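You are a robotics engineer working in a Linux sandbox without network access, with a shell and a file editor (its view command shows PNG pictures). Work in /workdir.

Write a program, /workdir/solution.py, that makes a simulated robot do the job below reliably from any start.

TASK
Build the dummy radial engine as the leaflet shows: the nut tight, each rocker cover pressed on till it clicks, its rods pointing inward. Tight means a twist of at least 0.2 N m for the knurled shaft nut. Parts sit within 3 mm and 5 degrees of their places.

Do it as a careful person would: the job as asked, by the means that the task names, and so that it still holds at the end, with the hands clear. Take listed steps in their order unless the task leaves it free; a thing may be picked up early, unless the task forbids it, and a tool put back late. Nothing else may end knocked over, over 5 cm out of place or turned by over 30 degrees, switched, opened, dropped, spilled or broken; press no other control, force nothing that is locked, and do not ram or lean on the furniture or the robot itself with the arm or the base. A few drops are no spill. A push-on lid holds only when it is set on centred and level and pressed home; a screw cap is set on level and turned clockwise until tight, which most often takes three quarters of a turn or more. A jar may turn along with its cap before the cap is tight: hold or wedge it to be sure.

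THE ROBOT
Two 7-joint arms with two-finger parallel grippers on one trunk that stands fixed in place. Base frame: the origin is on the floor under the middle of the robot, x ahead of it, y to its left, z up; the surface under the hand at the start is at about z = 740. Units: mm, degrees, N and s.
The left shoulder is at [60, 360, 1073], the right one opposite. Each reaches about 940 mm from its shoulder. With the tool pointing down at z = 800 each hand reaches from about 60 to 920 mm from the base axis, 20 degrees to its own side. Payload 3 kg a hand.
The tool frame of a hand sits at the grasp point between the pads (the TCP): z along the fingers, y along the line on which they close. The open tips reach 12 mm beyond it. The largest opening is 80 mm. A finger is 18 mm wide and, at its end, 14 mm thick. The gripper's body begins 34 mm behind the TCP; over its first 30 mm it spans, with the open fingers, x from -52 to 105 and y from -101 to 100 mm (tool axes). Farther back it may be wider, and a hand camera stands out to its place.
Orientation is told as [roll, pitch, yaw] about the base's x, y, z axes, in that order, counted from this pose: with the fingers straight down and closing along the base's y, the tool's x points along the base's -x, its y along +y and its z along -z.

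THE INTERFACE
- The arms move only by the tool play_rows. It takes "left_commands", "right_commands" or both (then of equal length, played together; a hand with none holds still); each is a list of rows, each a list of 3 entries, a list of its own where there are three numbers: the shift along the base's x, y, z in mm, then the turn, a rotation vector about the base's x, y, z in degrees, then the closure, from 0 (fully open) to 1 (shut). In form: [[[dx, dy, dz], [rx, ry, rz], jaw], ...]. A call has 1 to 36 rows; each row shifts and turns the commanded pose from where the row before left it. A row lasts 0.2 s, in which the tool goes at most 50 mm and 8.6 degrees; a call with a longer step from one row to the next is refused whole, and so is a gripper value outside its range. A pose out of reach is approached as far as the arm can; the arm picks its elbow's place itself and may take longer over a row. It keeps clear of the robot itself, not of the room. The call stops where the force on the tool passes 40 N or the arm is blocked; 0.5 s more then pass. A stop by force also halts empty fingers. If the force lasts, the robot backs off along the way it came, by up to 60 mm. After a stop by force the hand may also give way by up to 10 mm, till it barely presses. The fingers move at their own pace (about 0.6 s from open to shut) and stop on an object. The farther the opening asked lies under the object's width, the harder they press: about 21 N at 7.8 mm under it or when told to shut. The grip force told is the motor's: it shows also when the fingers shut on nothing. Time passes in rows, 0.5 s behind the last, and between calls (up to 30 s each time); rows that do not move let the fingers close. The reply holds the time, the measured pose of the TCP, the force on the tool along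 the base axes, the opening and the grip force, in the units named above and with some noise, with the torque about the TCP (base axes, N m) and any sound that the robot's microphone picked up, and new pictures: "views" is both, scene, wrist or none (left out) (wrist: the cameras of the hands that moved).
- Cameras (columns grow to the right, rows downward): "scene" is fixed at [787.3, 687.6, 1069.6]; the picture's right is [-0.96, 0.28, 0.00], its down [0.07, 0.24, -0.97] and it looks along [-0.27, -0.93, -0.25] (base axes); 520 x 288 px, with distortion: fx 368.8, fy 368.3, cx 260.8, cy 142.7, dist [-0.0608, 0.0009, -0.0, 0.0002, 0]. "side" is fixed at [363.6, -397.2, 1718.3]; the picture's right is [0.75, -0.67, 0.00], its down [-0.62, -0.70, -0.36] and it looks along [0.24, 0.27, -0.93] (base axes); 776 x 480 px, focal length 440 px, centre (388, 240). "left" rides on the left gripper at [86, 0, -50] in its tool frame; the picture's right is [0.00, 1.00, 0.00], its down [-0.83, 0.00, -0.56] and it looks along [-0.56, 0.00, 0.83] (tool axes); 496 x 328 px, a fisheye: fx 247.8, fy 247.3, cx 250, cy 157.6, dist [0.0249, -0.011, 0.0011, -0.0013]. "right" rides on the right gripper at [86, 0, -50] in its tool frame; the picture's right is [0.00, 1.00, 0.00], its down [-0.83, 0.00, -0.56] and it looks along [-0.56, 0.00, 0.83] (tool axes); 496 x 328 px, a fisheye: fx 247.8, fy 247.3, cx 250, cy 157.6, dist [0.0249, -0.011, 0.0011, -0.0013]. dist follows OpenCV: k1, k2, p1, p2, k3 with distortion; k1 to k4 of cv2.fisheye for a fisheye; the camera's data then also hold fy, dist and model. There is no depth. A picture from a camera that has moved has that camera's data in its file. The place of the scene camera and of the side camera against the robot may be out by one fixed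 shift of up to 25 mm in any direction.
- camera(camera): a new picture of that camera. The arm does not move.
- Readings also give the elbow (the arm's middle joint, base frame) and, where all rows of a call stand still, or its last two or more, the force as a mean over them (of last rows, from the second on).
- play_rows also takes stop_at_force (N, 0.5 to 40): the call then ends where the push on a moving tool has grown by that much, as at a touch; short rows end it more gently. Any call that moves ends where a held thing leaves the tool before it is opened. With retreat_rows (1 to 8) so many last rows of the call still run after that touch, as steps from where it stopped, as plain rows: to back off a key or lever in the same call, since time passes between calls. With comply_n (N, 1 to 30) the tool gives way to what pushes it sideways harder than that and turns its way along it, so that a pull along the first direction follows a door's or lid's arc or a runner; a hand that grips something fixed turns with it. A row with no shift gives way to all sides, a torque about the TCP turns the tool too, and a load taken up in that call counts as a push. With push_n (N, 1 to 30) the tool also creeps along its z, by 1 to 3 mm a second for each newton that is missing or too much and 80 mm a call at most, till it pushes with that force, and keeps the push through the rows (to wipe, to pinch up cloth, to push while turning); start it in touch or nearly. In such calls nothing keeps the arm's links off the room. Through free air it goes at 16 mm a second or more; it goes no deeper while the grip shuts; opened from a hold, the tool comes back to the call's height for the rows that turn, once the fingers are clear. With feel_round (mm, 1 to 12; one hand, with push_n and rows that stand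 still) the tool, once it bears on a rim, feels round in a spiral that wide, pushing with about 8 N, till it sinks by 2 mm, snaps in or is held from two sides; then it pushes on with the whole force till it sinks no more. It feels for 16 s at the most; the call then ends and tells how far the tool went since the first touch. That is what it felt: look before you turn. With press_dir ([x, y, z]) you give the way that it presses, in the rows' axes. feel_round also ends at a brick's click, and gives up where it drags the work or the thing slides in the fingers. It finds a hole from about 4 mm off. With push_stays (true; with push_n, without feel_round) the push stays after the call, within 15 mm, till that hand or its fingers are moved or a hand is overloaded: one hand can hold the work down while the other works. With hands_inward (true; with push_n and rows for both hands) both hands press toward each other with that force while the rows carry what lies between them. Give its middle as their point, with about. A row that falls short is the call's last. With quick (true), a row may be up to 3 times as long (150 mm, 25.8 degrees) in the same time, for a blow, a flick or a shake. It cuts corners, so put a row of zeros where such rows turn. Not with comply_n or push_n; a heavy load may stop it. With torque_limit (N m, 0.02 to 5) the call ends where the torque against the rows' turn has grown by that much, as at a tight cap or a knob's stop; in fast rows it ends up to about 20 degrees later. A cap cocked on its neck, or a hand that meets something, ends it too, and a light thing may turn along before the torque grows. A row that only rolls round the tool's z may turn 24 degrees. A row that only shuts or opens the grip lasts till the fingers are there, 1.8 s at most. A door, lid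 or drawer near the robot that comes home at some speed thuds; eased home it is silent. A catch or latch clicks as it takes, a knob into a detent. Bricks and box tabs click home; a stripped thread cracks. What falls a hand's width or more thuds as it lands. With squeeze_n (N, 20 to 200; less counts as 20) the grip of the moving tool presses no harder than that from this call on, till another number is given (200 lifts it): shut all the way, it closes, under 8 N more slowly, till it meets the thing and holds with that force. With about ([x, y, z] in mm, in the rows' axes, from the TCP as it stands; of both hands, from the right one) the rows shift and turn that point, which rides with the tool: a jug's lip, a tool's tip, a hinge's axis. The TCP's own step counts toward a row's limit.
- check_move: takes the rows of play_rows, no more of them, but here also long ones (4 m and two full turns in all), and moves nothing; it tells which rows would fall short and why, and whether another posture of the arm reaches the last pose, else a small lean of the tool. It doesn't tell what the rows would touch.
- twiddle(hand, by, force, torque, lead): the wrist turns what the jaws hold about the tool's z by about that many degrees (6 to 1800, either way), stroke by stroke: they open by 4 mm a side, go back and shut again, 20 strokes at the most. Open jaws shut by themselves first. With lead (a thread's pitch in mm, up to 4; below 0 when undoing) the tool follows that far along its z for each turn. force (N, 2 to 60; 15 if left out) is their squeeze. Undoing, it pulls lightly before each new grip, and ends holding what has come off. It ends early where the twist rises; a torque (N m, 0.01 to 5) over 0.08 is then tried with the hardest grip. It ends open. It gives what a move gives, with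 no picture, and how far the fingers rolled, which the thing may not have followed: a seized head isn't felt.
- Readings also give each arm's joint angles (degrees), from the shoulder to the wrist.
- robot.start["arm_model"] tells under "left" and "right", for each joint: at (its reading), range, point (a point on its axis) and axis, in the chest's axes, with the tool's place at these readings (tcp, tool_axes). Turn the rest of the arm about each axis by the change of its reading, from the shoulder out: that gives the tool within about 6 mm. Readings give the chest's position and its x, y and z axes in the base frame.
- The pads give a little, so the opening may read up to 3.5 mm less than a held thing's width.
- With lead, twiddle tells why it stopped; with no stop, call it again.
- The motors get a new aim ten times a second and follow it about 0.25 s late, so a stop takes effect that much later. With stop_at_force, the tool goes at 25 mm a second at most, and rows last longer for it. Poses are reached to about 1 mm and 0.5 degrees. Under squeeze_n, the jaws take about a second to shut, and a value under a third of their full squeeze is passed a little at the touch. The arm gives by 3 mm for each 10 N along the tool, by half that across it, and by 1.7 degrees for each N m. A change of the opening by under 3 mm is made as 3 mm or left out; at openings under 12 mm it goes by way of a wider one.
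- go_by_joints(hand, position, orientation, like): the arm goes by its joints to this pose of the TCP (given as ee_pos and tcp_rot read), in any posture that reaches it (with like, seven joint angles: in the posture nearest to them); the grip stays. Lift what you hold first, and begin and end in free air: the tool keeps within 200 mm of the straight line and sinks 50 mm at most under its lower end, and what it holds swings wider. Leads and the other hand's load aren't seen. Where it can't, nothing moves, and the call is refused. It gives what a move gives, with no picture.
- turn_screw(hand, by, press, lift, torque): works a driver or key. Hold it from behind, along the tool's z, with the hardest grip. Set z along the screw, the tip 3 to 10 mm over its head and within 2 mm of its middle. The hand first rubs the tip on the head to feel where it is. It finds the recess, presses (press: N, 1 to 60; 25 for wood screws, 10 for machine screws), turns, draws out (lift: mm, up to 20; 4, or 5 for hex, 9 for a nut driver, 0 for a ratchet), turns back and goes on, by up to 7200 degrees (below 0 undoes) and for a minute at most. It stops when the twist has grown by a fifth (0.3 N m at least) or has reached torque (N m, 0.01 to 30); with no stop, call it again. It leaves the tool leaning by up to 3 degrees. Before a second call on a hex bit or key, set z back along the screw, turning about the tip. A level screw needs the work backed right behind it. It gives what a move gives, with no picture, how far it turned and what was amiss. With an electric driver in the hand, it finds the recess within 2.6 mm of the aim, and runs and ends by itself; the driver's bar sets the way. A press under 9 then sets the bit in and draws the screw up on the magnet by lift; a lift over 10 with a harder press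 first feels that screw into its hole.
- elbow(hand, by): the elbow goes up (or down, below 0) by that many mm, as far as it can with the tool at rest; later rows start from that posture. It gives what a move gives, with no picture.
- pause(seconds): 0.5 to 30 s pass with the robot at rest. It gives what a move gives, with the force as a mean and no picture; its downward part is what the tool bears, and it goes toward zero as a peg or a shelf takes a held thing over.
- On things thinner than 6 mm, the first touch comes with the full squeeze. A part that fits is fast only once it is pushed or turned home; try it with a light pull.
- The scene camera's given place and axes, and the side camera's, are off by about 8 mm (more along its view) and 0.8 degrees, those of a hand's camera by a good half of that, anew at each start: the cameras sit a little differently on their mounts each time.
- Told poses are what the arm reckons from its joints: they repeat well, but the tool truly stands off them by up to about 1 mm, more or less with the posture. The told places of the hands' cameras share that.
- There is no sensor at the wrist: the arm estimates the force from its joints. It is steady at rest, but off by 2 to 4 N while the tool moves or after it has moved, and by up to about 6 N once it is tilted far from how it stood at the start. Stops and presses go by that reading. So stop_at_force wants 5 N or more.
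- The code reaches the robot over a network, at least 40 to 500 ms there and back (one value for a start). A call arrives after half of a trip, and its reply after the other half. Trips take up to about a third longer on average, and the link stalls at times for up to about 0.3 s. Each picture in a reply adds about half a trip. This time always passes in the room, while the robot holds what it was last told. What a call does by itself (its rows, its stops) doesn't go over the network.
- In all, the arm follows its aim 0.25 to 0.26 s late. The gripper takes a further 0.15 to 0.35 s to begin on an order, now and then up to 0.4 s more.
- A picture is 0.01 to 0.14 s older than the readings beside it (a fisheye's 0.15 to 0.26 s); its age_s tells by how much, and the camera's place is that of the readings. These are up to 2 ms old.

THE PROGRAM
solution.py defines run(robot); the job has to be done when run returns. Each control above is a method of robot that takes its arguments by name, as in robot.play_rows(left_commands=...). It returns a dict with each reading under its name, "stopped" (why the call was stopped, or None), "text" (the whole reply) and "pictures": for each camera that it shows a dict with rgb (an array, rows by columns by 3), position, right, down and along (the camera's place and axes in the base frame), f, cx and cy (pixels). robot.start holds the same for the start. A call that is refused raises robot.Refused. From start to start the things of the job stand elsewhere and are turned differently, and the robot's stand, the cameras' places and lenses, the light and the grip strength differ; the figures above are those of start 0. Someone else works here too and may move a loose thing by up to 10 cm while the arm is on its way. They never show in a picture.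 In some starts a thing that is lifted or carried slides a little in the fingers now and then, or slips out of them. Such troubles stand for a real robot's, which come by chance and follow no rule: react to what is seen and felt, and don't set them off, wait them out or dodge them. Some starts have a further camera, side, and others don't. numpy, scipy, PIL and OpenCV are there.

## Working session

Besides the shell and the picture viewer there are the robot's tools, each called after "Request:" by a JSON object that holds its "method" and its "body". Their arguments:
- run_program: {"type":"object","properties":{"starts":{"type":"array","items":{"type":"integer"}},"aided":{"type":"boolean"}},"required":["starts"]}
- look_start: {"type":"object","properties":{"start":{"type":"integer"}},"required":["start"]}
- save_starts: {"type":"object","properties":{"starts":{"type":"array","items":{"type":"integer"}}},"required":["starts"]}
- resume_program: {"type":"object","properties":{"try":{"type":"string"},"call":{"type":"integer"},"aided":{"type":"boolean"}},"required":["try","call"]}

Start 0 reads:
clock: 0.0
left_ee_pos: [480.4, 66.2, 1042.4]
left_tcp_rot: [0.0, 0.0, 0.0]
left_force: [0.0, 0.0, 0.0]
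left_wrist_torque: [0.0, 0.0, 0.0]
left_opening: 79.9
left_grasp_force: 0.1
left_joint angles: [27.6, -4.1, 7.2, 127.8, 0.6, 56.3, 34.5]
left_elbow: [107.0, 323.1, 1393.9]
right_ee_pos: [433.5, -309.2, 998.3]
right_tcp_rot: [0.0, 0.0, 0.2]
right_force: [0.0, 0.0, 0.0]
right_wrist_torque: [0.0, 0.0, 0.0]
right_opening: 79.9
right_grasp_force: 0.0
right_joint angles: [3.4, -24.4, 4.4, 155.3, 2.5, 49.0, 5.7]
right_elbow: [3.8, -356.9, 1395.0]
chest position: [0.1, 0.1, 1073.1]
chest axes: [[1.0, 0.0004, 0.0], [-0.0004, 1.0, 0.0], [0.0, 0.0, 1.0]]
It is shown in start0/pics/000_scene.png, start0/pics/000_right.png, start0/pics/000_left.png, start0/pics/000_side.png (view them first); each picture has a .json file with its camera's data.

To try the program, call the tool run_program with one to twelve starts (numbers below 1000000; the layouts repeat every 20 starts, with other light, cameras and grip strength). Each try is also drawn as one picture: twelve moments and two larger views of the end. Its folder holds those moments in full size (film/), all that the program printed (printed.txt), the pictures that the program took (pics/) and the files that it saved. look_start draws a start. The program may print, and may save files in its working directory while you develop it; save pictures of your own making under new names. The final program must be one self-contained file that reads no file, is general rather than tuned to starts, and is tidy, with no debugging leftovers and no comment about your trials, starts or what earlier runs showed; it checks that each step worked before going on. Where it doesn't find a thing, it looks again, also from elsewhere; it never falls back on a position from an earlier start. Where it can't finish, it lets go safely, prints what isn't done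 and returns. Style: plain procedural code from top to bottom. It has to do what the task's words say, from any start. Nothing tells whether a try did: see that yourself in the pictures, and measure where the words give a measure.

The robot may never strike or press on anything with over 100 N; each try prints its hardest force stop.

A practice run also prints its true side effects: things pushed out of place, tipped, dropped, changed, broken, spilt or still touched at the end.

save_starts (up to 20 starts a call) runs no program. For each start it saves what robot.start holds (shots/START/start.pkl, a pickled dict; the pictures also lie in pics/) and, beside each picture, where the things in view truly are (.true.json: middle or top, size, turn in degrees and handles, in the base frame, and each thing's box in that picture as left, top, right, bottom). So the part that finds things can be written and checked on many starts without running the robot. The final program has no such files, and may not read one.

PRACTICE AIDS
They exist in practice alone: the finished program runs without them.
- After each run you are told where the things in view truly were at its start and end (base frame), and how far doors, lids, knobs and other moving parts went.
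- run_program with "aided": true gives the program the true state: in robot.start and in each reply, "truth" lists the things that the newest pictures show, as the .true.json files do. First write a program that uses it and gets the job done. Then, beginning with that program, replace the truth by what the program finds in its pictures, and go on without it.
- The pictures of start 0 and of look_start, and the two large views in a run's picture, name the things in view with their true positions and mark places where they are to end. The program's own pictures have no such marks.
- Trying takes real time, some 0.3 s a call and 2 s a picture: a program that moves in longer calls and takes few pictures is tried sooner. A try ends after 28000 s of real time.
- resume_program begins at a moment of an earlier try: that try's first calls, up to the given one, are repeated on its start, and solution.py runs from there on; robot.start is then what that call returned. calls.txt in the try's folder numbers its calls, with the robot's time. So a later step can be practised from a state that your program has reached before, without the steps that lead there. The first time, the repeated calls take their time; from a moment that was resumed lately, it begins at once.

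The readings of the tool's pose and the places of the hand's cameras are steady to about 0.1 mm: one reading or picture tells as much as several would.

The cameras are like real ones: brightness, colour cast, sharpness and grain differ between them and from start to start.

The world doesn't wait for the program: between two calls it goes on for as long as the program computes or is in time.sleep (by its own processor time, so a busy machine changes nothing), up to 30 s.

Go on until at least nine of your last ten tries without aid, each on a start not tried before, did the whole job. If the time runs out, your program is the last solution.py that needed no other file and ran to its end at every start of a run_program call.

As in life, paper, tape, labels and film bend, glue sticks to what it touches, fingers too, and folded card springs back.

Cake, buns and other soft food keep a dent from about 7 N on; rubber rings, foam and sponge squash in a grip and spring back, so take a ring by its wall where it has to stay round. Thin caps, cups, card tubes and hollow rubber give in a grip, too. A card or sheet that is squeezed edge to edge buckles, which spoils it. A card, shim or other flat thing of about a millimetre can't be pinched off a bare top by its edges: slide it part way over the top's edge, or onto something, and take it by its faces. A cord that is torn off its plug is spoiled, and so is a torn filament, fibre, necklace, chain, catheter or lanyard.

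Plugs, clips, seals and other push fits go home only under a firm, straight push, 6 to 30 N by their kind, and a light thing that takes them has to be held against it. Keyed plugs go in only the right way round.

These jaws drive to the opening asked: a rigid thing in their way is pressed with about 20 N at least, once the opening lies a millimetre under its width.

```bash
cd /workdir; ls -laR . | head -50; cat start0/pics/*.json; nproc; free -g; python3 -c "import numpy, scipy, cv2, PIL; print(numpy.__version__, scipy.__version__, cv2.__version__, PIL.__version__)"; python3 --version
```

```text
.:
total 16
drwxr-xr-x  4 agent agent 4096 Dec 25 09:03 .
drwxr-xr-x 22 root  root  4096 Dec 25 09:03 ..
drwxr-xr-x  2 agent agent 4096 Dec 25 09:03 pics
drwxr-xr-x  3 agent agent 4096 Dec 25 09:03 start0

./pics:
total 8
drwxr-xr-x 2 agent agent 4096 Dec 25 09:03 .
drwxr-xr-x 4 agent agent 4096 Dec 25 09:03 ..

./start0:
total 12
drwxr-xr-x 3 agent agent 4096 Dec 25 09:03 .
drwxr-xr-x 4 agent agent 4096 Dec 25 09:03 ..
drwxr-xr-x 2 agent agent 4096 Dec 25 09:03 pics

./start0/pics:
total 1360
drwxr-xr-x 2 agent agent   4096 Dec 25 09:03 .
drwxr-xr-x 3 agent agent   4096 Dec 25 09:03 ..
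-rw-r--r-- 1 agent agent    267 Jan  1  1970 000_left.json
-rw-r--r-- 1 agent agent 241957 Jan  1  1970 000_left.png
-rw-r--r-- 1 agent agent    271 Jan  1  1970 000_right.json
-rw-r--r-- 1 agent agent 268353 Jan  1  1970 000_right.png
-rw-r--r-- 1 agent agent    271 Jan  1  1970 000_scene.json
-rw-r--r-- 1 agent agent 256399 Jan  1  1970 000_scene.png
-rw-r--r-- 1 agent agent    197 Jan  1  1970 000_side.json
-rw-r--r-- 1 agent agent 593681 Jan  1  1970 000_side.png
{"position": [394.0, 66.8, 1094.4], "right": [-0.0003, 1.0, -0.0013], "down": [0.827, 0.0011, 0.5622], "along": [0.5622, -0.0009, -0.827], "f": 247.8, "cx": 250.0, "cy": 157.6, "fy": 247.3, "dist": [0.0249, -0.011, 0.0011, -0.0013], "model": "fisheye", "age_s": 0.23}{"position": [347.9, -309.9, 1048.7], "right": [-0.0027, 1.0, -0.0005], "down": [0.8269, 0.0026, 0.5624], "along": [0.5624, 0.0011, -0.8269], "f": 247.8, "cx": 250.0, "cy": 157.6, "fy": 247.3, "dist": [0.0249, -0.011, 0.0011, -0.0013], "model": "fisheye", "age_s": 0.228}{"position": [787.3, 687.6, 1069.6], "right": [-0.9592, 0.2827, 0.0], "down": [0.0715, 0.2425, -0.9675], "along": [-0.2735, -0.928, -0.2529], "f": 368.8, "cx": 260.8, "cy": 142.7, "fy": 368.3, "dist": [-0.0608, 0.0009, -0.0, 0.0002, 0], "model": "radial", "age_s": 0.036}{"position": [363.6, -397.2, 1718.3], "right": [0.7456, -0.6664, 0.0], "down": [-0.6227, -0.6968, -0.3559], "along": [0.2372, 0.2654, -0.9345], "f": 440.3, "cx": 388.0, "cy": 240.0, "age_s": 0.081}2
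               total        used        free      shared  buff/cache   available
Mem:               3           0           3           0           0           3
Swap:              0           0           0
2.3.5 1.16.1 4.12.0 12.3.0
Python 3.13.15
```

View /workdir/start0/pics/000_scene.png

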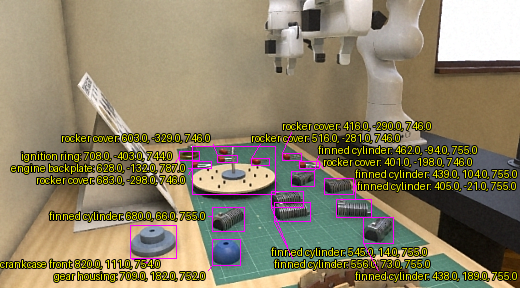

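View /workdir/start0/pics/000_right.png

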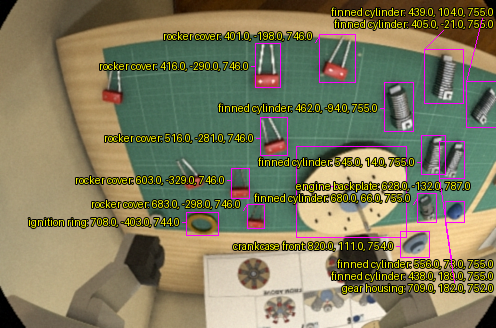

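View /workdir/start0/pics/000_left.png

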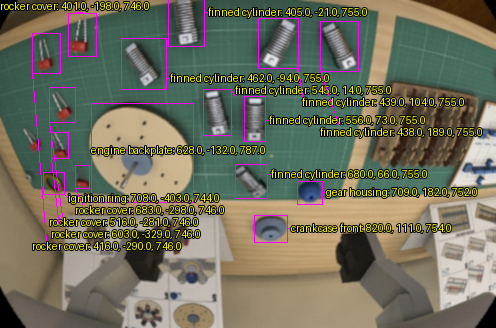

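View /workdir/start0/pics/000_side.png

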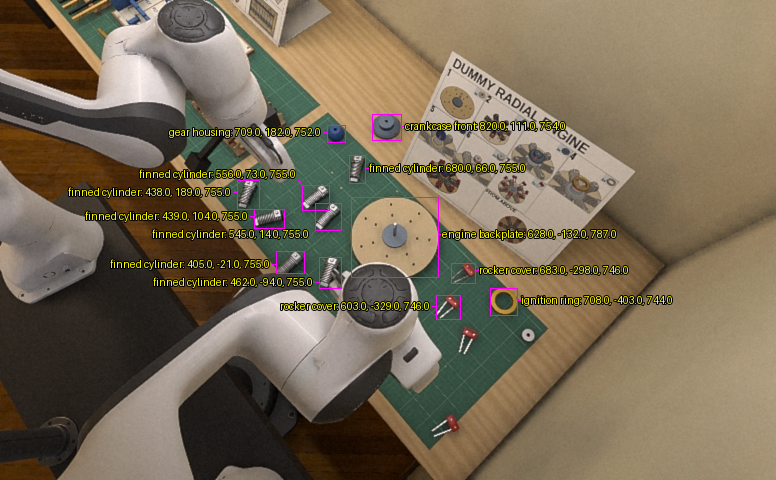

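Request:
{"method": "save_starts", "body": {"starts": [0,1,2,3,4,5,6,7,8,9,10,11,12,13,14,15,16,17,18,19]}}

```text
shots/0: start.pkl, pics/000_scene.true.json, pics/000_right.true.json, pics/000_left.true.json, pics/000_side.true.json
shots/1: start.pkl, pics/000_scene.true.json, pics/000_right.true.json, pics/000_left.true.json, pics/000_side.true.json
shots/2: start.pkl, pics/000_scene.true.json, pics/000_right.true.json, pics/000_left.true.json, pics/000_side.true.json
shots/3: start.pkl, pics/000_scene.true.json, pics/000_right.true.json, pics/000_left.true.json, pics/000_side.true.json
shots/4: start.pkl, pics/000_scene.true.json, pics/000_right.true.json, pics/000_left.true.json, pics/000_side.true.json
shots/5: start.pkl, pics/000_scene.true.json, pics/000_right.true.json, pics/000_left.true.json, pics/000_side.true.json
shots/6: start.pkl, pics/000_scene.true.json, pics/000_right.true.json, pics/000_left.true.json, pics/000_side.true.json
shots/7: start.pkl, pics/000_scene.true.json, pics/000_right.true.json, pics/000_left.true.json, pics/000_side.true.json
shots/8: start.pkl, pics/000_scene.true.json, pics/000_right.true.json, pics/000_left.true.json, pics/000_side.true.json
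shots/9: start.pkl, pics/000_scene.true.json, pics/000_right.true.json, pics/000_left.true.json, pics/000_side.true.json
shots/10: start.pkl, pics/000_scene.true.json, pics/000_right.true.json, pics/000_left.true.json, pics/000_side.true.json
shots/11: start.pkl, pics/000_scene.true.json, pics/000_right.true.json, pics/000_left.true.json, pics/000_side.true.json
shots/12: start.pkl, pics/000_scene.true.json, pics/000_right.true.json, pics/000_left.true.json, pics/000_side.true.json
shots/13: start.pkl, pics/000_scene.true.json, pics/000_right.true.json, pics/000_left.true.json, pics/000_side.true.json
shots/14: start.pkl, pics/000_scene.true.json, pics/000_right.true.json, pics/000_left.true.json, pics/000_side.true.json
shots/15: start.pkl, pics/000_scene.true.json, pics/000_right.true.json, pics/000_left.true.json, pics/000_side.true.json
shots/16: start.pkl, pics/000_scene.true.json, pics/000_right.true.json, pics/000_left.true.json, pics/000_side.true.json
shots/17: start.pkl, pics/000_scene.true.json, pics/000_right.true.json, pics/000_left.true.json, pics/000_side.true.json
shots/18: start.pkl, pics/000_scene.true.json, pics/000_right.true.json, pics/000_left.true.json, pics/000_side.true.json
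shots/19: start.pkl, pics/000_scene.true.json, pics/000_right.true.json, pics/000_left.true.json, pics/000_side.true.json
```

```bash
cd /workdir; ls shots/0 shots/0/pics; cat shots/0/pics/000_side.true.json; echo; python3 -c "
import pickle
d=pickle.load(open('shots/0/start.pkl','rb'))
for k,v in d.items():
    if k=='pictures':
        for c,p in v.items(): print(c,{a:(b if a!='rgb' else b.shape) for a,b in p.items()})
    else: print(k,v)
"
```

```text
shots/0:
pics
start.pkl

shots/0/pics:
000_left.json
000_left.png
000_left.true.json
000_right.json
000_right.png
000_right.true.json
000_scene.json
000_scene.png
000_scene.true.json
000_side.json
000_side.png
000_side.true.json
{"time_s": 0.0, "things": [{"name": "engine backplate", "centre": [628.0, -132.0, 787.0], "size": [200.0, 200.0, 94.0], "yaw": -88.0, "tilt": 0, "foot_top_z": [740.0, 834.0], "box": [351, 197, 438, 277]}, {"name": "finned cylinder", "centre": [462.0, -94.0, 755.0], "size": [66.0, 32.0, 30.0], "yaw": 29.0, "tilt": 0, "foot_top_z": [740.0, 770.0], "box": [319, 257, 341, 288]}, {"name": "finned cylinder", "centre": [545.0, 14.0, 755.0], "size": [66.0, 32.0, 30.0], "yaw": 9.0, "tilt": 0, "foot_top_z": [740.0, 770.0], "box": [315, 203, 341, 230]}, {"name": "finned cylinder", "centre": [405.0, -21.0, 755.0], "size": [66.0, 32.0, 30.0], "yaw": 4.0, "tilt": 0, "foot_top_z": [740.0, 770.0], "box": [276, 251, 304, 273]}, {"name": "finned cylinder", "centre": [680.0, 66.0, 755.0], "size": [66.0, 32.0, 30.0], "yaw": 38.0, "tilt": 0, "foot_top_z": [740.0, 770.0], "box": [349, 155, 365, 183]}, {"name": "finned cylinder", "centre": [439.0, 104.0, 755.0], "size": [66.0, 32.0, 30.0], "yaw": -25.0, "tilt": 0, "foot_top_z": [740.0, 770.0], "box": [254, 209, 284, 228]}, {"name": "finned cylinder", "centre": [556.0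, 73.0, 755.0], "size": [66.0, 32.0, 30.0], "yaw": -1.0, "tilt": 0, "foot_top_z": [740.0, 770.0], "box": [302, 185, 329, 210]}, {"name": "finned cylinder", "centre": [438.0, 189.0, 755.0], "size": [66.0, 32.0, 30.0], "yaw": 33.0, "tilt": 0, "foot_top_z": [740.0, 770.0], "box": [237, 180, 259, 209]}, {"name": "crankcase front", "centre": [820.0, 111.0, 754.0], "size": [74.0, 74.0, 28.0], "yaw": -86.0, "tilt": 0, "foot_top_z": [740.0, 768.0], "box": [372, 114, 401, 140]}, {"name": "ignition ring", "centre": [708.0, -403.0, 744.0], "size": [59.0, 59.0, 9.0], "yaw": -173.0, "tilt": 0, "foot_top_z": [740.0, 749.0], "box": [490, 288, 517, 315]}, {"name": "gear housing", "centre": [709.0, 182.0, 752.0], "size": [44.0, 44.0, 24.0], "yaw": -98.0, "tilt": 0, "foot_top_z": [740.0, 764.0], "box": [327, 125, 345, 142]}, {"name": "rocker cover", "centre": [401.0, -198.0, 746.0], "size": [53.0, 30.0, 12.0], "yaw": -16.0, "tilt": 0, "foot_top_z": [740.0, 752.0]}, {"name": "rocker cover", "centre": [683.0, -298.0, 746.0], "size": [53.0, 30.0, 12.0], "yaw": -9.0, "tilt": 0, "foot_top_z": [740.0, 752.0], "box": [451, 263, 475, 283]}, {"name": "rocker cover", "centre": [516.0, -281.0, 746.0], "size": [53.0, 30.0, 12.0], "yaw": 20.0, "tilt": 0, "foot_top_z": [740.0, 752.0]}, {"name": "rocker cover", "centre": [603.0, -329.0, 746.0], "size": [53.0, 30.0, 12.0], "yaw": 3.0, "tilt": 0, "foot_top_z": [740.0, 752.0], "box": [436, 295, 460, 319]}, {"name": "rocker cover", "centre": [416.0, -290.0, 746.0], "size": [53.0, 30.0, 12.0], "yaw": 0.0, "tilt": 0, "foot_top_z": [740.0, 752.0]}]}
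stopped None
text clock: 0.0
left_ee_pos: [480.4, 66.2, 1042.4]
left_tcp_rot: [0.0, 0.0, 0.0]
left_force: [0.0, 0.0, 0.0]
left_wrist_torque: [0.0, 0.0, 0.0]
left_opening: 79.9
left_grasp_force: 0.1
left_joint angles: [27.6, -4.1, 7.2, 127.8, 0.6, 56.3, 34.5]
left_elbow: [107.0, 323.1, 1393.9]
right_ee_pos: [433.5, -309.2, 998.3]
right_tcp_rot: [0.0, 0.0, 0.2]
right_force: [0.0, 0.0, 0.0]
right_wrist_torque: [0.0, 0.0, 0.0]
right_opening: 79.9
right_grasp_force: 0.0
right_joint angles: [3.4, -24.4, 4.4, 155.3, 2.5, 49.0, 5.7]
right_elbow: [3.8, -356.9, 1395.0]
chest position: [0.1, 0.1, 1073.1]
chest axes: [[1.0, 0.0004, 0.0], [-0.0004, 1.0, 0.0], [0.0, 0.0, 1.0]]
clock 0.0
left_ee_pos [480.4, 66.2, 1042.4]
left_tcp_rot [0.0, 0.0, 0.0]
left_force [0.0, 0.0, 0.0]
left_wrist_torque [0.0, 0.0, 0.0]
left_opening 79.9
left_grasp_force 0.1
left_joint angles [27.6, -4.1, 7.2, 127.8, 0.6, 56.3, 34.5]
left_elbow [107.0, 323.1, 1393.9]
right_ee_pos [433.5, -309.2, 998.3]
right_tcp_rot [0.0, 0.0, 0.2]
right_force [0.0, 0.0, 0.0]
right_wrist_torque [0.0, 0.0, 0.0]
right_opening 79.9
right_grasp_force 0.0
right_joint angles [3.4, -24.4, 4.4, 155.3, 2.5, 49.0, 5.7]
right_elbow [3.8, -356.9, 1395.0]
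chest position [0.1, 0.1, 1073.1]
chest axes [[1.0, 0.0004, 0.0], [-0.0004, 1.0, 0.0], [0.0, 0.0, 1.0]]
scene {'position': array([ 787.3,  687.6, 1069.6]), 'right': array([-0.9592,  0.2827,  0.    ]), 'down': array([ 0.0715,  0.2425, -0.9675]), 'along': array([-0.2735, -0.928 , -0.2529]), 'f': 368.8, 'cx': 260.8, 'cy': 142.7, 'fy': 368.3, 'dist': array([-0.0608,  0.0009, -0.    ,  0.0002,  0.    ]), 'model': 'radial', 'age_s': 0.036, 'rgb': (288, 520, 3)}
right {'position': array([ 347.9, -309.9, 1048.7]), 'right': array([-2.7e-03,  1.0e+00, -5.0e-04]), 'down': array([0.8269, 0.0026, 0.5624]), 'along': array([ 0.5624,  0.0011, -0.8269]), 'f': 247.8, 'cx': 250.0, 'cy': 157.6, 'fy': 247.3, 'dist': array([ 0.0249, -0.011 ,  0.0011, -0.0013]), 'model': 'fisheye', 'age_s': 0.228, 'rgb': (328, 496, 3)}
left {'position': array([ 394. ,   66.8, 1094.4]), 'right': array([-3.0e-04,  1.0e+00, -1.3e-03]), 'down': array([0.827 , 0.0011, 0.5622]), 'along': array([ 0.5622, -0.0009, -0.827 ]), 'f': 247.8, 'cx': 250.0, 'cy': 157.6, 'fy': 247.3, 'dist': array([ 0.0249, -0.011 ,  0.0011, -0.0013]), 'model': 'fisheye', 'age_s': 0.23, 'rgb': (328, 496, 3)}
side {'position': array([ 363.6, -397.2, 1718.3]), 'right': array([ 0.7456, -0.6664,  0.    ]), 'down': array([-0.6227, -0.6968, -0.3559]), 'along': array([ 0.2372,  0.2654, -0.9345]), 'f': 440.3, 'cx': 388.0, 'cy': 240.0, 'age_s': 0.081, 'rgb': (480, 776, 3)}
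arm_model {'left': {'at': [27.65, -4.08, 7.22, 127.78, 0.62, 56.26, 34.52], 'range': [[-164.0, 164.0], [-99.0, 99.0], [-164.0, 164.0], [6.0, 174.0], [-164.0, 164.0], [-33.0, 179.0], [-209.0, 119.0]], 'point': [[60.0, 360.0, 0.0], [60.0, 360.0, 0.0], [40.1, 370.4, 315.2], [107.6, 323.4, 321.0], [408.0, 115.8, 176.4], [408.0, 115.8, 176.4], [480.5, 65.9, 69.4]], 'axis': [[0.0, 0.0, -1.0], [0.464, 0.8858, 0.0], [0.063, -0.033, -0.9975], [0.5714, 0.8206, 0.0089], [-0.6853, 0.4712, 0.5553], [0.5665, 0.8241, -0.0001], [-0.0001, 0.0002, 1.0]], 'slides': [False, False, False, False, False, False, False], 'tcp': [480.5, 65.9, -30.6], 'tool_axes': [[-1.0, -0.0003, -0.0001], [-0.0003, 1.0, -0.0002], [0.0001, -0.0002, -1.0]]}, 'right': {'at': [3.41, -24.44, 4.42, 155.34, 2.46, 49.03, 5.68], 'range': [[-164.0, 164.0], [-99.0, 99.0], [-164.0, 164.0], [6.0, 174.0], [-164.0, 164.0], [-33.0, 179.0], [-209.0, 119.0]], 'point': [[60.0, -360.0, 0.0], [60.0, -360.0, 0.0], [-70.5, -367.8, 287.7], [3.9, -357.0, 321.7], [345.8, -318.5, 132.4], [345.8, -318.5, 132.4], [433.4, -309.5, 25.4]], 'axis': [[0.0, 0.0, 1.0], [-0.0595, 0.9982, 0.0], [-0.413, -0.0246, 0.9104], [-0.1293, 0.9911, -0.0318], [0.7515, 0.0769, -0.6553], [-0.1013, 0.9949, 0.0006], [0.0005, 0.0007, -1.0]], 'slides': [False, False, False, False, False, False, False], 'tcp': [433.5, -309.4, -74.6], 'tool_axes': [[-1.0, -0.0023, -0.0005], [-0.0023, 1.0, 0.0007], [0.0005, 0.0007, -1.0]]}}
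```

```bash
cd /workdir; cat > summ.py <<'E'
import json,glob,pickle
import numpy as np
for s in range(20):
    things={}
    for f in glob.glob(f'shots/{s}/pics/*.true.json'):
        for t in json.load(open(f))['things']:
            things[(t['name'],tuple(t['centre']))]=t
    d=pickle.load(open(f'shots/{s}/start.pkl','rb'))
    print('== start',s,list(d['pictures']),d['left_ee_pos'],d['right_ee_pos'],d['chest position'],d['chest axes'][0])
    by={}
    for (n,c),t in things.items(): by.setdefault(n,[]).append(t)
    for n,l in sorted(by.items()):
        print('  ',n,len(l),l[0]['size'],l[0]['foot_top_z'],[(int(t['centre'][0]),int(t['centre'][1]),int(t['yaw'])) for t in l])
E
python3 summ.py
```

```text
== start 0 ['scene', 'right', 'left', 'side'] [480.4, 66.2, 1042.4] [433.5, -309.2, 998.3] [0.1, 0.1, 1073.1] [1.0, 0.0004, 0.0]
   crankcase front 1 [74.0, 74.0, 28.0] [740.0, 768.0] [(820, 111, -86)]
   engine backplate 1 [200.0, 200.0, 94.0] [740.0, 834.0] [(628, -132, -88)]
   finned cylinder 7 [66.0, 32.0, 30.0] [740.0, 770.0] [(462, -94, 29), (545, 14, 9), (405, -21, 4), (680, 66, 38), (439, 104, -25), (556, 73, -1), (438, 189, 33)]
   gear housing 1 [44.0, 44.0, 24.0] [740.0, 764.0] [(709, 182, -98)]
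   ignition ring 1 [59.0, 59.0, 9.0] [740.0, 749.0] [(708, -403, -173)]
   rocker cover 5 [53.0, 30.0, 12.0] [740.0, 752.0] [(401, -198, -16), (683, -298, -9), (516, -281, 20), (603, -329, 3), (416, -290, 0)]
== start 1 ['scene', 'right', 'left', 'side'] [595.1, 256.5, 1015.2] [555.1, -261.6, 1087.8] [0.0, -0.1, 1073.1] [1.0, 0.0, 0.0]
   crankcase front 1 [74.0, 74.0, 28.0] [740.0, 768.0] [(776, 273, -2)]
   engine backplate 1 [200.0, 200.0, 94.0] [740.0, 834.0] [(578, -80, -90)]
   finned cylinder 7 [66.0, 32.0, 30.0] [740.0, 770.0] [(417, 67, -8), (615, 72, 11), (457, 128, 1), (658, 154, 14), (431, 190, -14), (553, 160, -1), (538, 294, -20)]
   gear housing 1 [44.0, 44.0, 24.0] [740.0, 764.0] [(414, 385, -161)]
   ignition ring 1 [59.0, 59.0, 9.0] [740.0, 749.0] [(737, -416, 110)]
   rocker cover 5 [53.0, 30.0, 12.0] [740.0, 752.0] [(407, -217, 16), (644, -219, 14), (435, -287, -30), (542, -276, -2), (397, -350, -5)]
== start 2 ['scene', 'right', 'left', 'side'] [638.4, 238.2, 1001.2] [622.6, -281.9, 986.8] [0.0, -0.1, 1073.0] [1.0, 0.0004, 0.0]
   crankcase front 1 [74.0, 74.0, 28.0] [740.0, 768.0] [(753, 251, -139)]
   engine backplate 1 [200.0, 200.0, 94.0] [740.0, 834.0] [(632, -83, -96)]
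   finned cylinder 7 [66.0, 32.0, 30.0] [740.0, 770.0] [(461, -52, -2), (551, 67, 16), (456, 105, 17), (694, 105, 34), (482, 188, 3), (594, 215, 2), (473, 296, -17)]
   gear housing 1 [44.0, 44.0, 24.0] [740.0, 764.0] [(630, 286, 74)]
   ignition ring 1 [59.0, 59.0, 9.0] [740.0, 749.0] [(739, -319, -77)]
   rocker cover 5 [53.0, 30.0, 12.0] [740.0, 752.0] [(461, -209, -35), (606, -229, 4), (505, -285, -3), (595, -296, -16), (472, -344, -5)]
== start 3 ['scene', 'right', 'left', 'side'] [568.2, 140.6, 1005.9] [505.6, -333.4, 1065.0] [-0.1, -0.0, 1073.0] [1.0, 0.0, 0.0]
   crankcase front 1 [74.0, 74.0, 28.0] [740.0, 768.0] [(674, 74, -90)]
   engine backplate 1 [200.0, 200.0, 94.0] [740.0, 834.0] [(608, -133, -99)]
   finned cylinder 7 [66.0, 32.0, 30.0] [740.0, 770.0] [(433, -116, -15), (543, 26, 1), (455, 30, -3), (584, 86, 7), (448, 114, -3), (649, 154, -4), (504, 224, -20)]
   gear housing 1 [44.0, 44.0, 24.0] [740.0, 764.0] [(679, 223, 41)]
   ignition ring 1 [59.0, 59.0, 9.0] [740.0, 749.0] [(661, -526, 5)]
   rocker cover 5 [53.0, 30.0, 12.0] [740.0, 752.0] [(442, -247, -9), (612, -284, 4), (422, -316, 31), (511, -301, -3), (452, -396, -5)]
== start 4 ['scene', 'right', 'left', 'side'] [553.1, 101.6, 1046.6] [493.5, -311.8, 1066.0] [-0.1, 0.1, 1073.0] [1.0, 0.0004, 0.0]
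   crankcase front 1 [74.0, 74.0, 28.0] [740.0, 768.0] [(751, 218, 155)]
   engine backplate 1 [200.0, 200.0, 94.0] [740.0, 834.0] [(476, -90, 95)]
   finned cylinder 7 [66.0, 32.0, 30.0] [740.0, 770.0] [(358, 53, 6), (488, 66, 7), (355, 134, -15), (581, 89, -28), (382, 198, -4), (490, 136, -37), (443, 280, -18)]
   gear housing 1 [44.0, 44.0, 24.0] [740.0, 764.0] [(696, 120, -142)]
   ignition ring 1 [59.0, 59.0, 9.0] [740.0, 749.0] [(643, -273, 25)]
   rocker cover 5 [53.0, 30.0, 12.0] [740.0, 752.0] [(411, -239, -6), (520, -234, -3), (405, -296, -20), (501, -287, -7), (473, -415, -20)]
== start 5 ['scene', 'right', 'left', 'side'] [559.7, 179.5, 1037.8] [439.2, -321.4, 1014.6] [-0.1, -0.2, 1073.0] [1.0, 0.0004, 0.0]
   crankcase front 1 [74.0, 74.0, 28.0] [740.0, 768.0] [(724, 125, 156)]
   engine backplate 1 [200.0, 200.0, 94.0] [740.0, 834.0] [(563, -87, -90)]
   finned cylinder 7 [66.0, 32.0, 30.0] [740.0, 770.0] [(395, 6, 19), (409, -58, -5), (396, 109, 3), (573, 95, 2), (369, 165, -3), (462, 170, -11), (395, 242, 22)]
   gear housing 1 [44.0, 44.0, 24.0] [740.0, 764.0] [(581, 240, 120)]
   ignition ring 1 [59.0, 59.0, 9.0] [740.0, 749.0] [(357, -135, -85)]
   rocker cover 5 [53.0, 30.0, 12.0] [740.0, 752.0] [(355, -221, -29), (585, -265, -12), (381, -289, 22), (508, -276, -24), (399, -349, 0)]
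== start 6 ['scene', 'right', 'left', 'side'] [647.6, 169.4, 1059.8] [486.7, -272.4, 1000.2] [0.1, 0.1, 1073.1] [1.0, 0.0004, 0.0]
   crankcase front 1 [74.0, 74.0, 28.0] [740.0, 768.0] [(617, 119, -86)]
   engine backplate 1 [200.0, 200.0, 94.0] [740.0, 834.0] [(493, -72, -93)]
   finned cylinder 7 [66.0, 32.0, 30.0] [740.0, 770.0] [(368, 75, -2), (517, 75, -4), (383, 128, 4), (488, 131, 11), (396, 191, 19), (484, 203, 17), (405, 269, 10)]
   gear housing 1 [44.0, 44.0, 24.0] [740.0, 764.0] [(577, 248, -9)]
   ignition ring 1 [59.0, 59.0, 9.0] [740.0, 749.0] [(612, -339, -23)]
   rocker cover 5 [53.0, 30.0, 12.0] [740.0, 752.0] [(343, -230, -7), (525, -219, -27), (420, -287, 15), (503, -284, -7), (415, -350, -3)]
== start 7 ['scene', 'right', 'left', 'side'] [556.3, 124.1, 1015.7] [528.1, -434.2, 1091.9] [-0.1, 0.1, 1073.0] [1.0, 0.0004, 0.0]
   crankcase front 1 [74.0, 74.0, 28.0] [740.0, 768.0] [(611, 208, -108)]
   engine backplate 1 [200.0, 200.0, 94.0] [740.0, 834.0] [(509, -134, -91)]
   finned cylinder 7 [66.0, 32.0, 30.0] [740.0, 770.0] [(375, 8, 19), (494, 12, -13), (388, 74, 0), (511, 77, 22), (500, 219, 21), (414, 134, -20), (366, 207, 16)]
   gear housing 1 [44.0, 44.0, 24.0] [740.0, 764.0] [(612, 59, -161)]
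   ignition ring 1 [59.0, 59.0, 9.0] [740.0, 749.0] [(351, -195, 147)]
   rocker cover 5 [53.0, 30.0, 12.0] [740.0, 752.0] [(368, -284, -27), (485, -285, 10), (395, -342, 3), (568, -320, -3), (404, -402, 5)]
== start 8 ['scene', 'right', 'left', 'side'] [600.4, 247.9, 1048.8] [588.0, -278.2, 1012.6] [0.2, -0.1, 1073.1] [1.0, 0.0004, 0.0]
   crankcase front 1 [74.0, 74.0, 28.0] [740.0, 768.0] [(635, 277, 79)]
   engine backplate 1 [200.0, 200.0, 94.0] [740.0, 834.0] [(651, -91, -89)]
   finned cylinder 7 [66.0, 32.0, 30.0] [740.0, 770.0] [(471, 43, -23), (603, 57, 8), (474, 131, 8), (574, 115, 2), (495, 192, 2), (678, 192, 9), (507, 257, 31)]
   gear housing 1 [44.0, 44.0, 24.0] [740.0, 764.0] [(800, 199, 73)]
   ignition ring 1 [59.0, 59.0, 9.0] [740.0, 749.0] [(485, -53, 6)]
   rocker cover 5 [53.0, 30.0, 12.0] [740.0, 752.0] [(500, -143, -16), (700, -232, 7), (477, -267, -9), (707, -311, -40), (574, -239, -4)]
== start 9 ['scene', 'right', 'left', 'side'] [408.5, 38.0, 1072.8] [495.6, -419.6, 992.0] [0.0, -0.1, 1073.1] [1.0, 0.0004, 0.0]
   crankcase front 1 [74.0, 74.0, 28.0] [740.0, 768.0] [(628, 55, -65)]
   engine backplate 1 [200.0, 200.0, 94.0] [740.0, 834.0] [(529, -125, -89)]
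   finned cylinder 7 [66.0, 32.0, 30.0] [740.0, 770.0] [(360, -4, -12), (483, 14, -4), (380, 70, -3), (517, 88, -6), (361, 142, -12), (500, 168, 10), (362, 225, 5)]
   gear housing 1 [44.0, 44.0, 24.0] [740.0, 764.0] [(579, 236, 139)]
   ignition ring 1 [59.0, 59.0, 9.0] [740.0, 749.0] [(633, -453, 147)]
   rocker cover 5 [53.0, 30.0, 12.0] [740.0, 752.0] [(366, -183, -25), (449, -263, 8), (378, -328, -3), (534, -286, -32), (498, -459, -16)]
== start 10 ['scene', 'right', 'left', 'side'] [539.4, 151.3, 1014.7] [524.1, -311.4, 1032.8] [-0.1, -0.1, 1072.9] [1.0, 0.0, 0.0]
   crankcase front 1 [74.0, 74.0, 28.0] [740.0, 768.0] [(717, 100, 25)]
   engine backplate 1 [200.0, 200.0, 94.0] [740.0, 834.0] [(660, -82, -89)]
   finned cylinder 7 [66.0, 32.0, 30.0] [740.0, 770.0] [(474, 63, -13), (480, -13, -30), (471, 142, 2), (573, 79, 16), (595, 268, 1), (559, 165, -8), (498, 286, -11)]
   gear housing 1 [44.0, 44.0, 24.0] [740.0, 764.0] [(741, 199, -177)]
   ignition ring 1 [59.0, 59.0, 9.0] [740.0, 749.0] [(689, -264, -160)]
   rocker cover 5 [53.0, 30.0, 12.0] [740.0, 752.0] [(478, -179, -28), (572, -221, 11), (498, -278, -5), (584, -294, -13), (500, -328, -2)]
== start 11 ['scene', 'right', 'left', 'side'] [483.4, 44.8, 1005.9] [462.6, -309.2, 1052.1] [0.0, -0.0, 1072.9] [1.0, 0.0004, 0.0]
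   crankcase front 1 [74.0, 74.0, 28.0] [740.0, 768.0] [(590, 91, 161)]
   engine backplate 1 [200.0, 200.0, 94.0] [740.0, 834.0] [(441, -135, -93)]
   finned cylinder 7 [66.0, 32.0, 30.0] [740.0, 770.0] [(317, 17, 1), (484, 17, -6), (319, 75, -4), (419, 72, -1), (315, 143, -8), (437, 177, -22), (339, 243, 26)]
   gear housing 1 [44.0, 44.0, 24.0] [740.0, 764.0] [(544, 229, -23)]
   ignition ring 1 [59.0, 59.0, 9.0] [740.0, 749.0] [(549, -348, 176)]
   rocker cover 5 [53.0, 30.0, 12.0] [740.0, 752.0] [(324, -286, -9), (437, -286, 3), (360, -340, 7), (437, -346, -2), (448, -469, 20)]
== start 12 ['scene', 'right', 'left', 'side'] [478.7, 78.0, 1047.7] [579.5, -359.3, 1007.6] [0.2, -0.2, 1073.0] [1.0, 0.0004, 0.0]
   crankcase front 1 [74.0, 74.0, 28.0] [740.0, 768.0] [(562, 78, 153)]
   engine backplate 1 [200.0, 200.0, 94.0] [740.0, 834.0] [(517, -126, -92)]
   finned cylinder 7 [66.0, 32.0, 30.0] [740.0, 770.0] [(359, -75, 3), (438, 22, -11), (323, 58, -18), (421, 78, 3), (321, 130, 19), (441, 175, -15), (328, 225, 0)]
   gear housing 1 [44.0, 44.0, 24.0] [740.0, 764.0] [(533, 200, 133)]
   ignition ring 1 [59.0, 59.0, 9.0] [740.0, 749.0] [(590, -443, -115)]
   rocker cover 5 [53.0, 30.0, 12.0] [740.0, 752.0] [(360, -205, -5), (368, -270, -10), (443, -272, 20), (576, -315, 16), (363, -391, -6)]
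== start 13 ['scene', 'right', 'left', 'side'] [607.2, 147.1, 1091.3] [524.1, -312.9, 1076.8] [0.0, 0.0, 1072.9] [1.0, 0.0, 0.0]
   crankcase front 1 [74.0, 74.0, 28.0] [740.0, 768.0] [(671, 241, -124)]
   engine backplate 1 [200.0, 200.0, 94.0] [740.0, 834.0] [(496, -79, -86)]
   finned cylinder 7 [66.0, 32.0, 30.0] [740.0, 770.0] [(334, -49, 10), (429, 70, -1), (335, 51, 8), (518, 66, -13), (434, 139, -2), (418, 198, -4), (347, 303, 10)]
   gear housing 1 [44.0, 44.0, 24.0] [740.0, 764.0] [(543, 150, -41)]
   ignition ring 1 [59.0, 59.0, 9.0] [740.0, 749.0] [(535, -388, -71)]
   rocker cover 5 [53.0, 30.0, 12.0] [740.0, 752.0] [(333, -150, -16), (537, -271, 15), (335, -216, -17), (435, -226, 2), (387, -283, -19)]
== start 14 ['scene', 'right', 'left', 'side'] [481.8, 55.0, 1023.6] [410.6, -366.5, 1079.4] [0.0, -0.0, 1073.1] [1.0, 0.0004, 0.0]
   crankcase front 1 [74.0, 74.0, 28.0] [740.0, 768.0] [(562, 94, -62)]
   engine backplate 1 [200.0, 200.0, 94.0] [740.0, 834.0] [(440, -134, -94)]
   finned cylinder 7 [66.0, 32.0, 30.0] [740.0, 770.0] [(347, 14, 20), (450, 21, -7), (337, 82, -10), (459, 82, 2), (309, 144, 7), (438, 140, 6), (401, 206, 30)]
   gear housing 1 [44.0, 44.0, 24.0] [740.0, 764.0] [(571, 215, -11)]
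   ignition ring 1 [59.0, 59.0, 9.0] [740.0, 749.0] [(464, -495, -112)]
   rocker cover 5 [53.0, 30.0, 12.0] [740.0, 752.0] [(314, -283, 13), (525, -276, 5), (372, -345, 3), (445, -288, 1), (347, -401, -11)]
== start 15 ['scene', 'right', 'left', 'side'] [594.3, 198.0, 1040.9] [483.1, -294.3, 1034.7] [-0.1, -0.2, 1072.9] [1.0, 0.0, 0.0]
   crankcase front 1 [74.0, 74.0, 28.0] [740.0, 768.0] [(603, 148, 120)]
   engine backplate 1 [200.0, 200.0, 94.0] [740.0, 834.0] [(444, -75, -88)]
   finned cylinder 7 [66.0, 32.0, 30.0] [740.0, 770.0] [(320, 77, 0), (473, 66, 5), (360, 132, 3), (455, 133, 14), (360, 186, -8), (459, 209, -18), (357, 252, 17)]
   gear housing 1 [44.0, 44.0, 24.0] [740.0, 764.0] [(461, 289, -77)]
   ignition ring 1 [59.0, 59.0, 9.0] [740.0, 749.0] [(620, -384, 173)]
   rocker cover 5 [53.0, 30.0, 12.0] [740.0, 752.0] [(307, -216, -10), (559, -252, 30), (344, -270, 7), (435, -235, 27), (313, -333, -40)]
== start 16 ['scene', 'right', 'left', 'side'] [484.6, 24.4, 1036.0] [493.0, -411.2, 1085.8] [0.1, -0.1, 1072.9] [1.0, 0.0004, 0.0]
   crankcase front 1 [74.0, 74.0, 28.0] [740.0, 768.0] [(564, 26, 96)]
   engine backplate 1 [200.0, 200.0, 94.0] [740.0, 834.0] [(405, -179, 90)]
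   finned cylinder 7 [66.0, 32.0, 30.0] [740.0, 770.0] [(339, -34, -8), (453, -44, -4), (349, 26, -11), (451, 26, 9), (349, 87, -15), (489, 143, -18), (326, 156, -2)]
   gear housing 1 [44.0, 44.0, 24.0] [740.0, 764.0] [(627, 174, 32)]
   ignition ring 1 [59.0, 59.0, 9.0] [740.0, 749.0] [(550, -428, -150)]
   rocker cover 5 [53.0, 30.0, 12.0] [740.0, 752.0] [(372, -339, 9), (491, -324, -19), (355, -389, -2), (435, -402, 2), (307, -454, 15)]
== start 17 ['scene', 'right', 'left', 'side'] [645.9, 178.0, 1052.9] [536.1, -284.6, 1045.0] [-0.1, -0.1, 1072.8] [1.0, 0.0, 0.0]
   crankcase front 1 [74.0, 74.0, 28.0] [740.0, 768.0] [(610, 164, 147)]
   engine backplate 1 [200.0, 200.0, 94.0] [740.0, 834.0] [(541, -85, 176)]
   finned cylinder 7 [66.0, 32.0, 30.0] [740.0, 770.0] [(378, 61, 15), (548, 68, -5), (405, 134, 2), (492, 126, 12), (391, 192, 14), (484, 205, -14), (425, 294, 1)]
   gear housing 1 [44.0, 44.0, 24.0] [740.0, 764.0] [(680, 272, 124)]
   ignition ring 1 [59.0, 59.0, 9.0] [740.0, 749.0] [(535, -456, -115)]
   rocker cover 5 [53.0, 30.0, 12.0] [740.0, 752.0] [(388, -158, -17), (551, -229, -2), (379, -294, -4), (470, -235, 14), (419, -352, -13)]
== start 18 ['scene', 'right', 'left', 'side'] [563.7, 106.8, 1033.1] [525.2, -263.6, 1041.9] [0.0, -0.3, 1073.1] [1.0, 0.0, 0.0]
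   crankcase front 1 [74.0, 74.0, 28.0] [740.0, 768.0] [(636, 159, 177)]
   engine backplate 1 [200.0, 200.0, 94.0] [740.0, 834.0] [(450, -81, -90)]
   finned cylinder 7 [66.0, 32.0, 30.0] [740.0, 770.0] [(377, 59, 15), (500, 55, -6), (402, 127, -5), (488, 109, 5), (494, 265, 4), (520, 207, -3), (407, 207, 35)]
   gear housing 1 [44.0, 44.0, 24.0] [740.0, 764.0] [(692, 245, 129)]
   ignition ring 1 [59.0, 59.0, 9.0] [740.0, 749.0] [(518, -447, 24)]
   rocker cover 5 [53.0, 30.0, 12.0] [740.0, 752.0] [(372, -229, -41), (592, -224, 15), (353, -298, -4), (456, -255, 6), (427, -340, -5)]
== start 19 ['scene', 'right', 'left', 'side'] [654.4, 212.9, 1015.0] [432.5, -277.8, 1078.8] [-0.2, -0.1, 1072.9] [1.0, 0.0004, 0.0]
   crankcase front 1 [74.0, 74.0, 28.0] [740.0, 768.0] [(635, 107, 33)]
   engine backplate 1 [200.0, 200.0, 94.0] [740.0, 834.0] [(557, -86, -84)]
   finned cylinder 7 [66.0, 32.0, 30.0] [740.0, 770.0] [(372, 25, 4), (467, 69, -19), (392, 135, -4), (513, 131, 7), (401, 197, 8), (508, 237, 27), (477, 307, 1)]
   gear housing 1 [44.0, 44.0, 24.0] [740.0, 764.0] [(620, 266, -169)]
   ignition ring 1 [59.0, 59.0, 9.0] [740.0, 749.0] [(374, -94, -55)]
   rocker cover 5 [53.0, 30.0, 12.0] [740.0, 752.0] [(402, -205, -37), (547, -237, 5), (361, -286, 10), (458, -275, -32), (412, -344, 8)]
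```

```bash
cd /workdir; mkdir -p v; python3 -c "
import pickle,cv2,numpy as np
d=pickle.load(open('shots/0/start.pkl','rb'))
for c,p in d['pictures'].items():
    im=p['rgb'][:,:,::-1]
    cv2.imwrite(f'v/s0_{c}.png',cv2.resize(im,None,fx=2.5 if c!='side' else 2,fy=2.5 if c!='side' else 2,interpolation=cv2.INTER_CUBIC))
"
```

```text
(no output)
```

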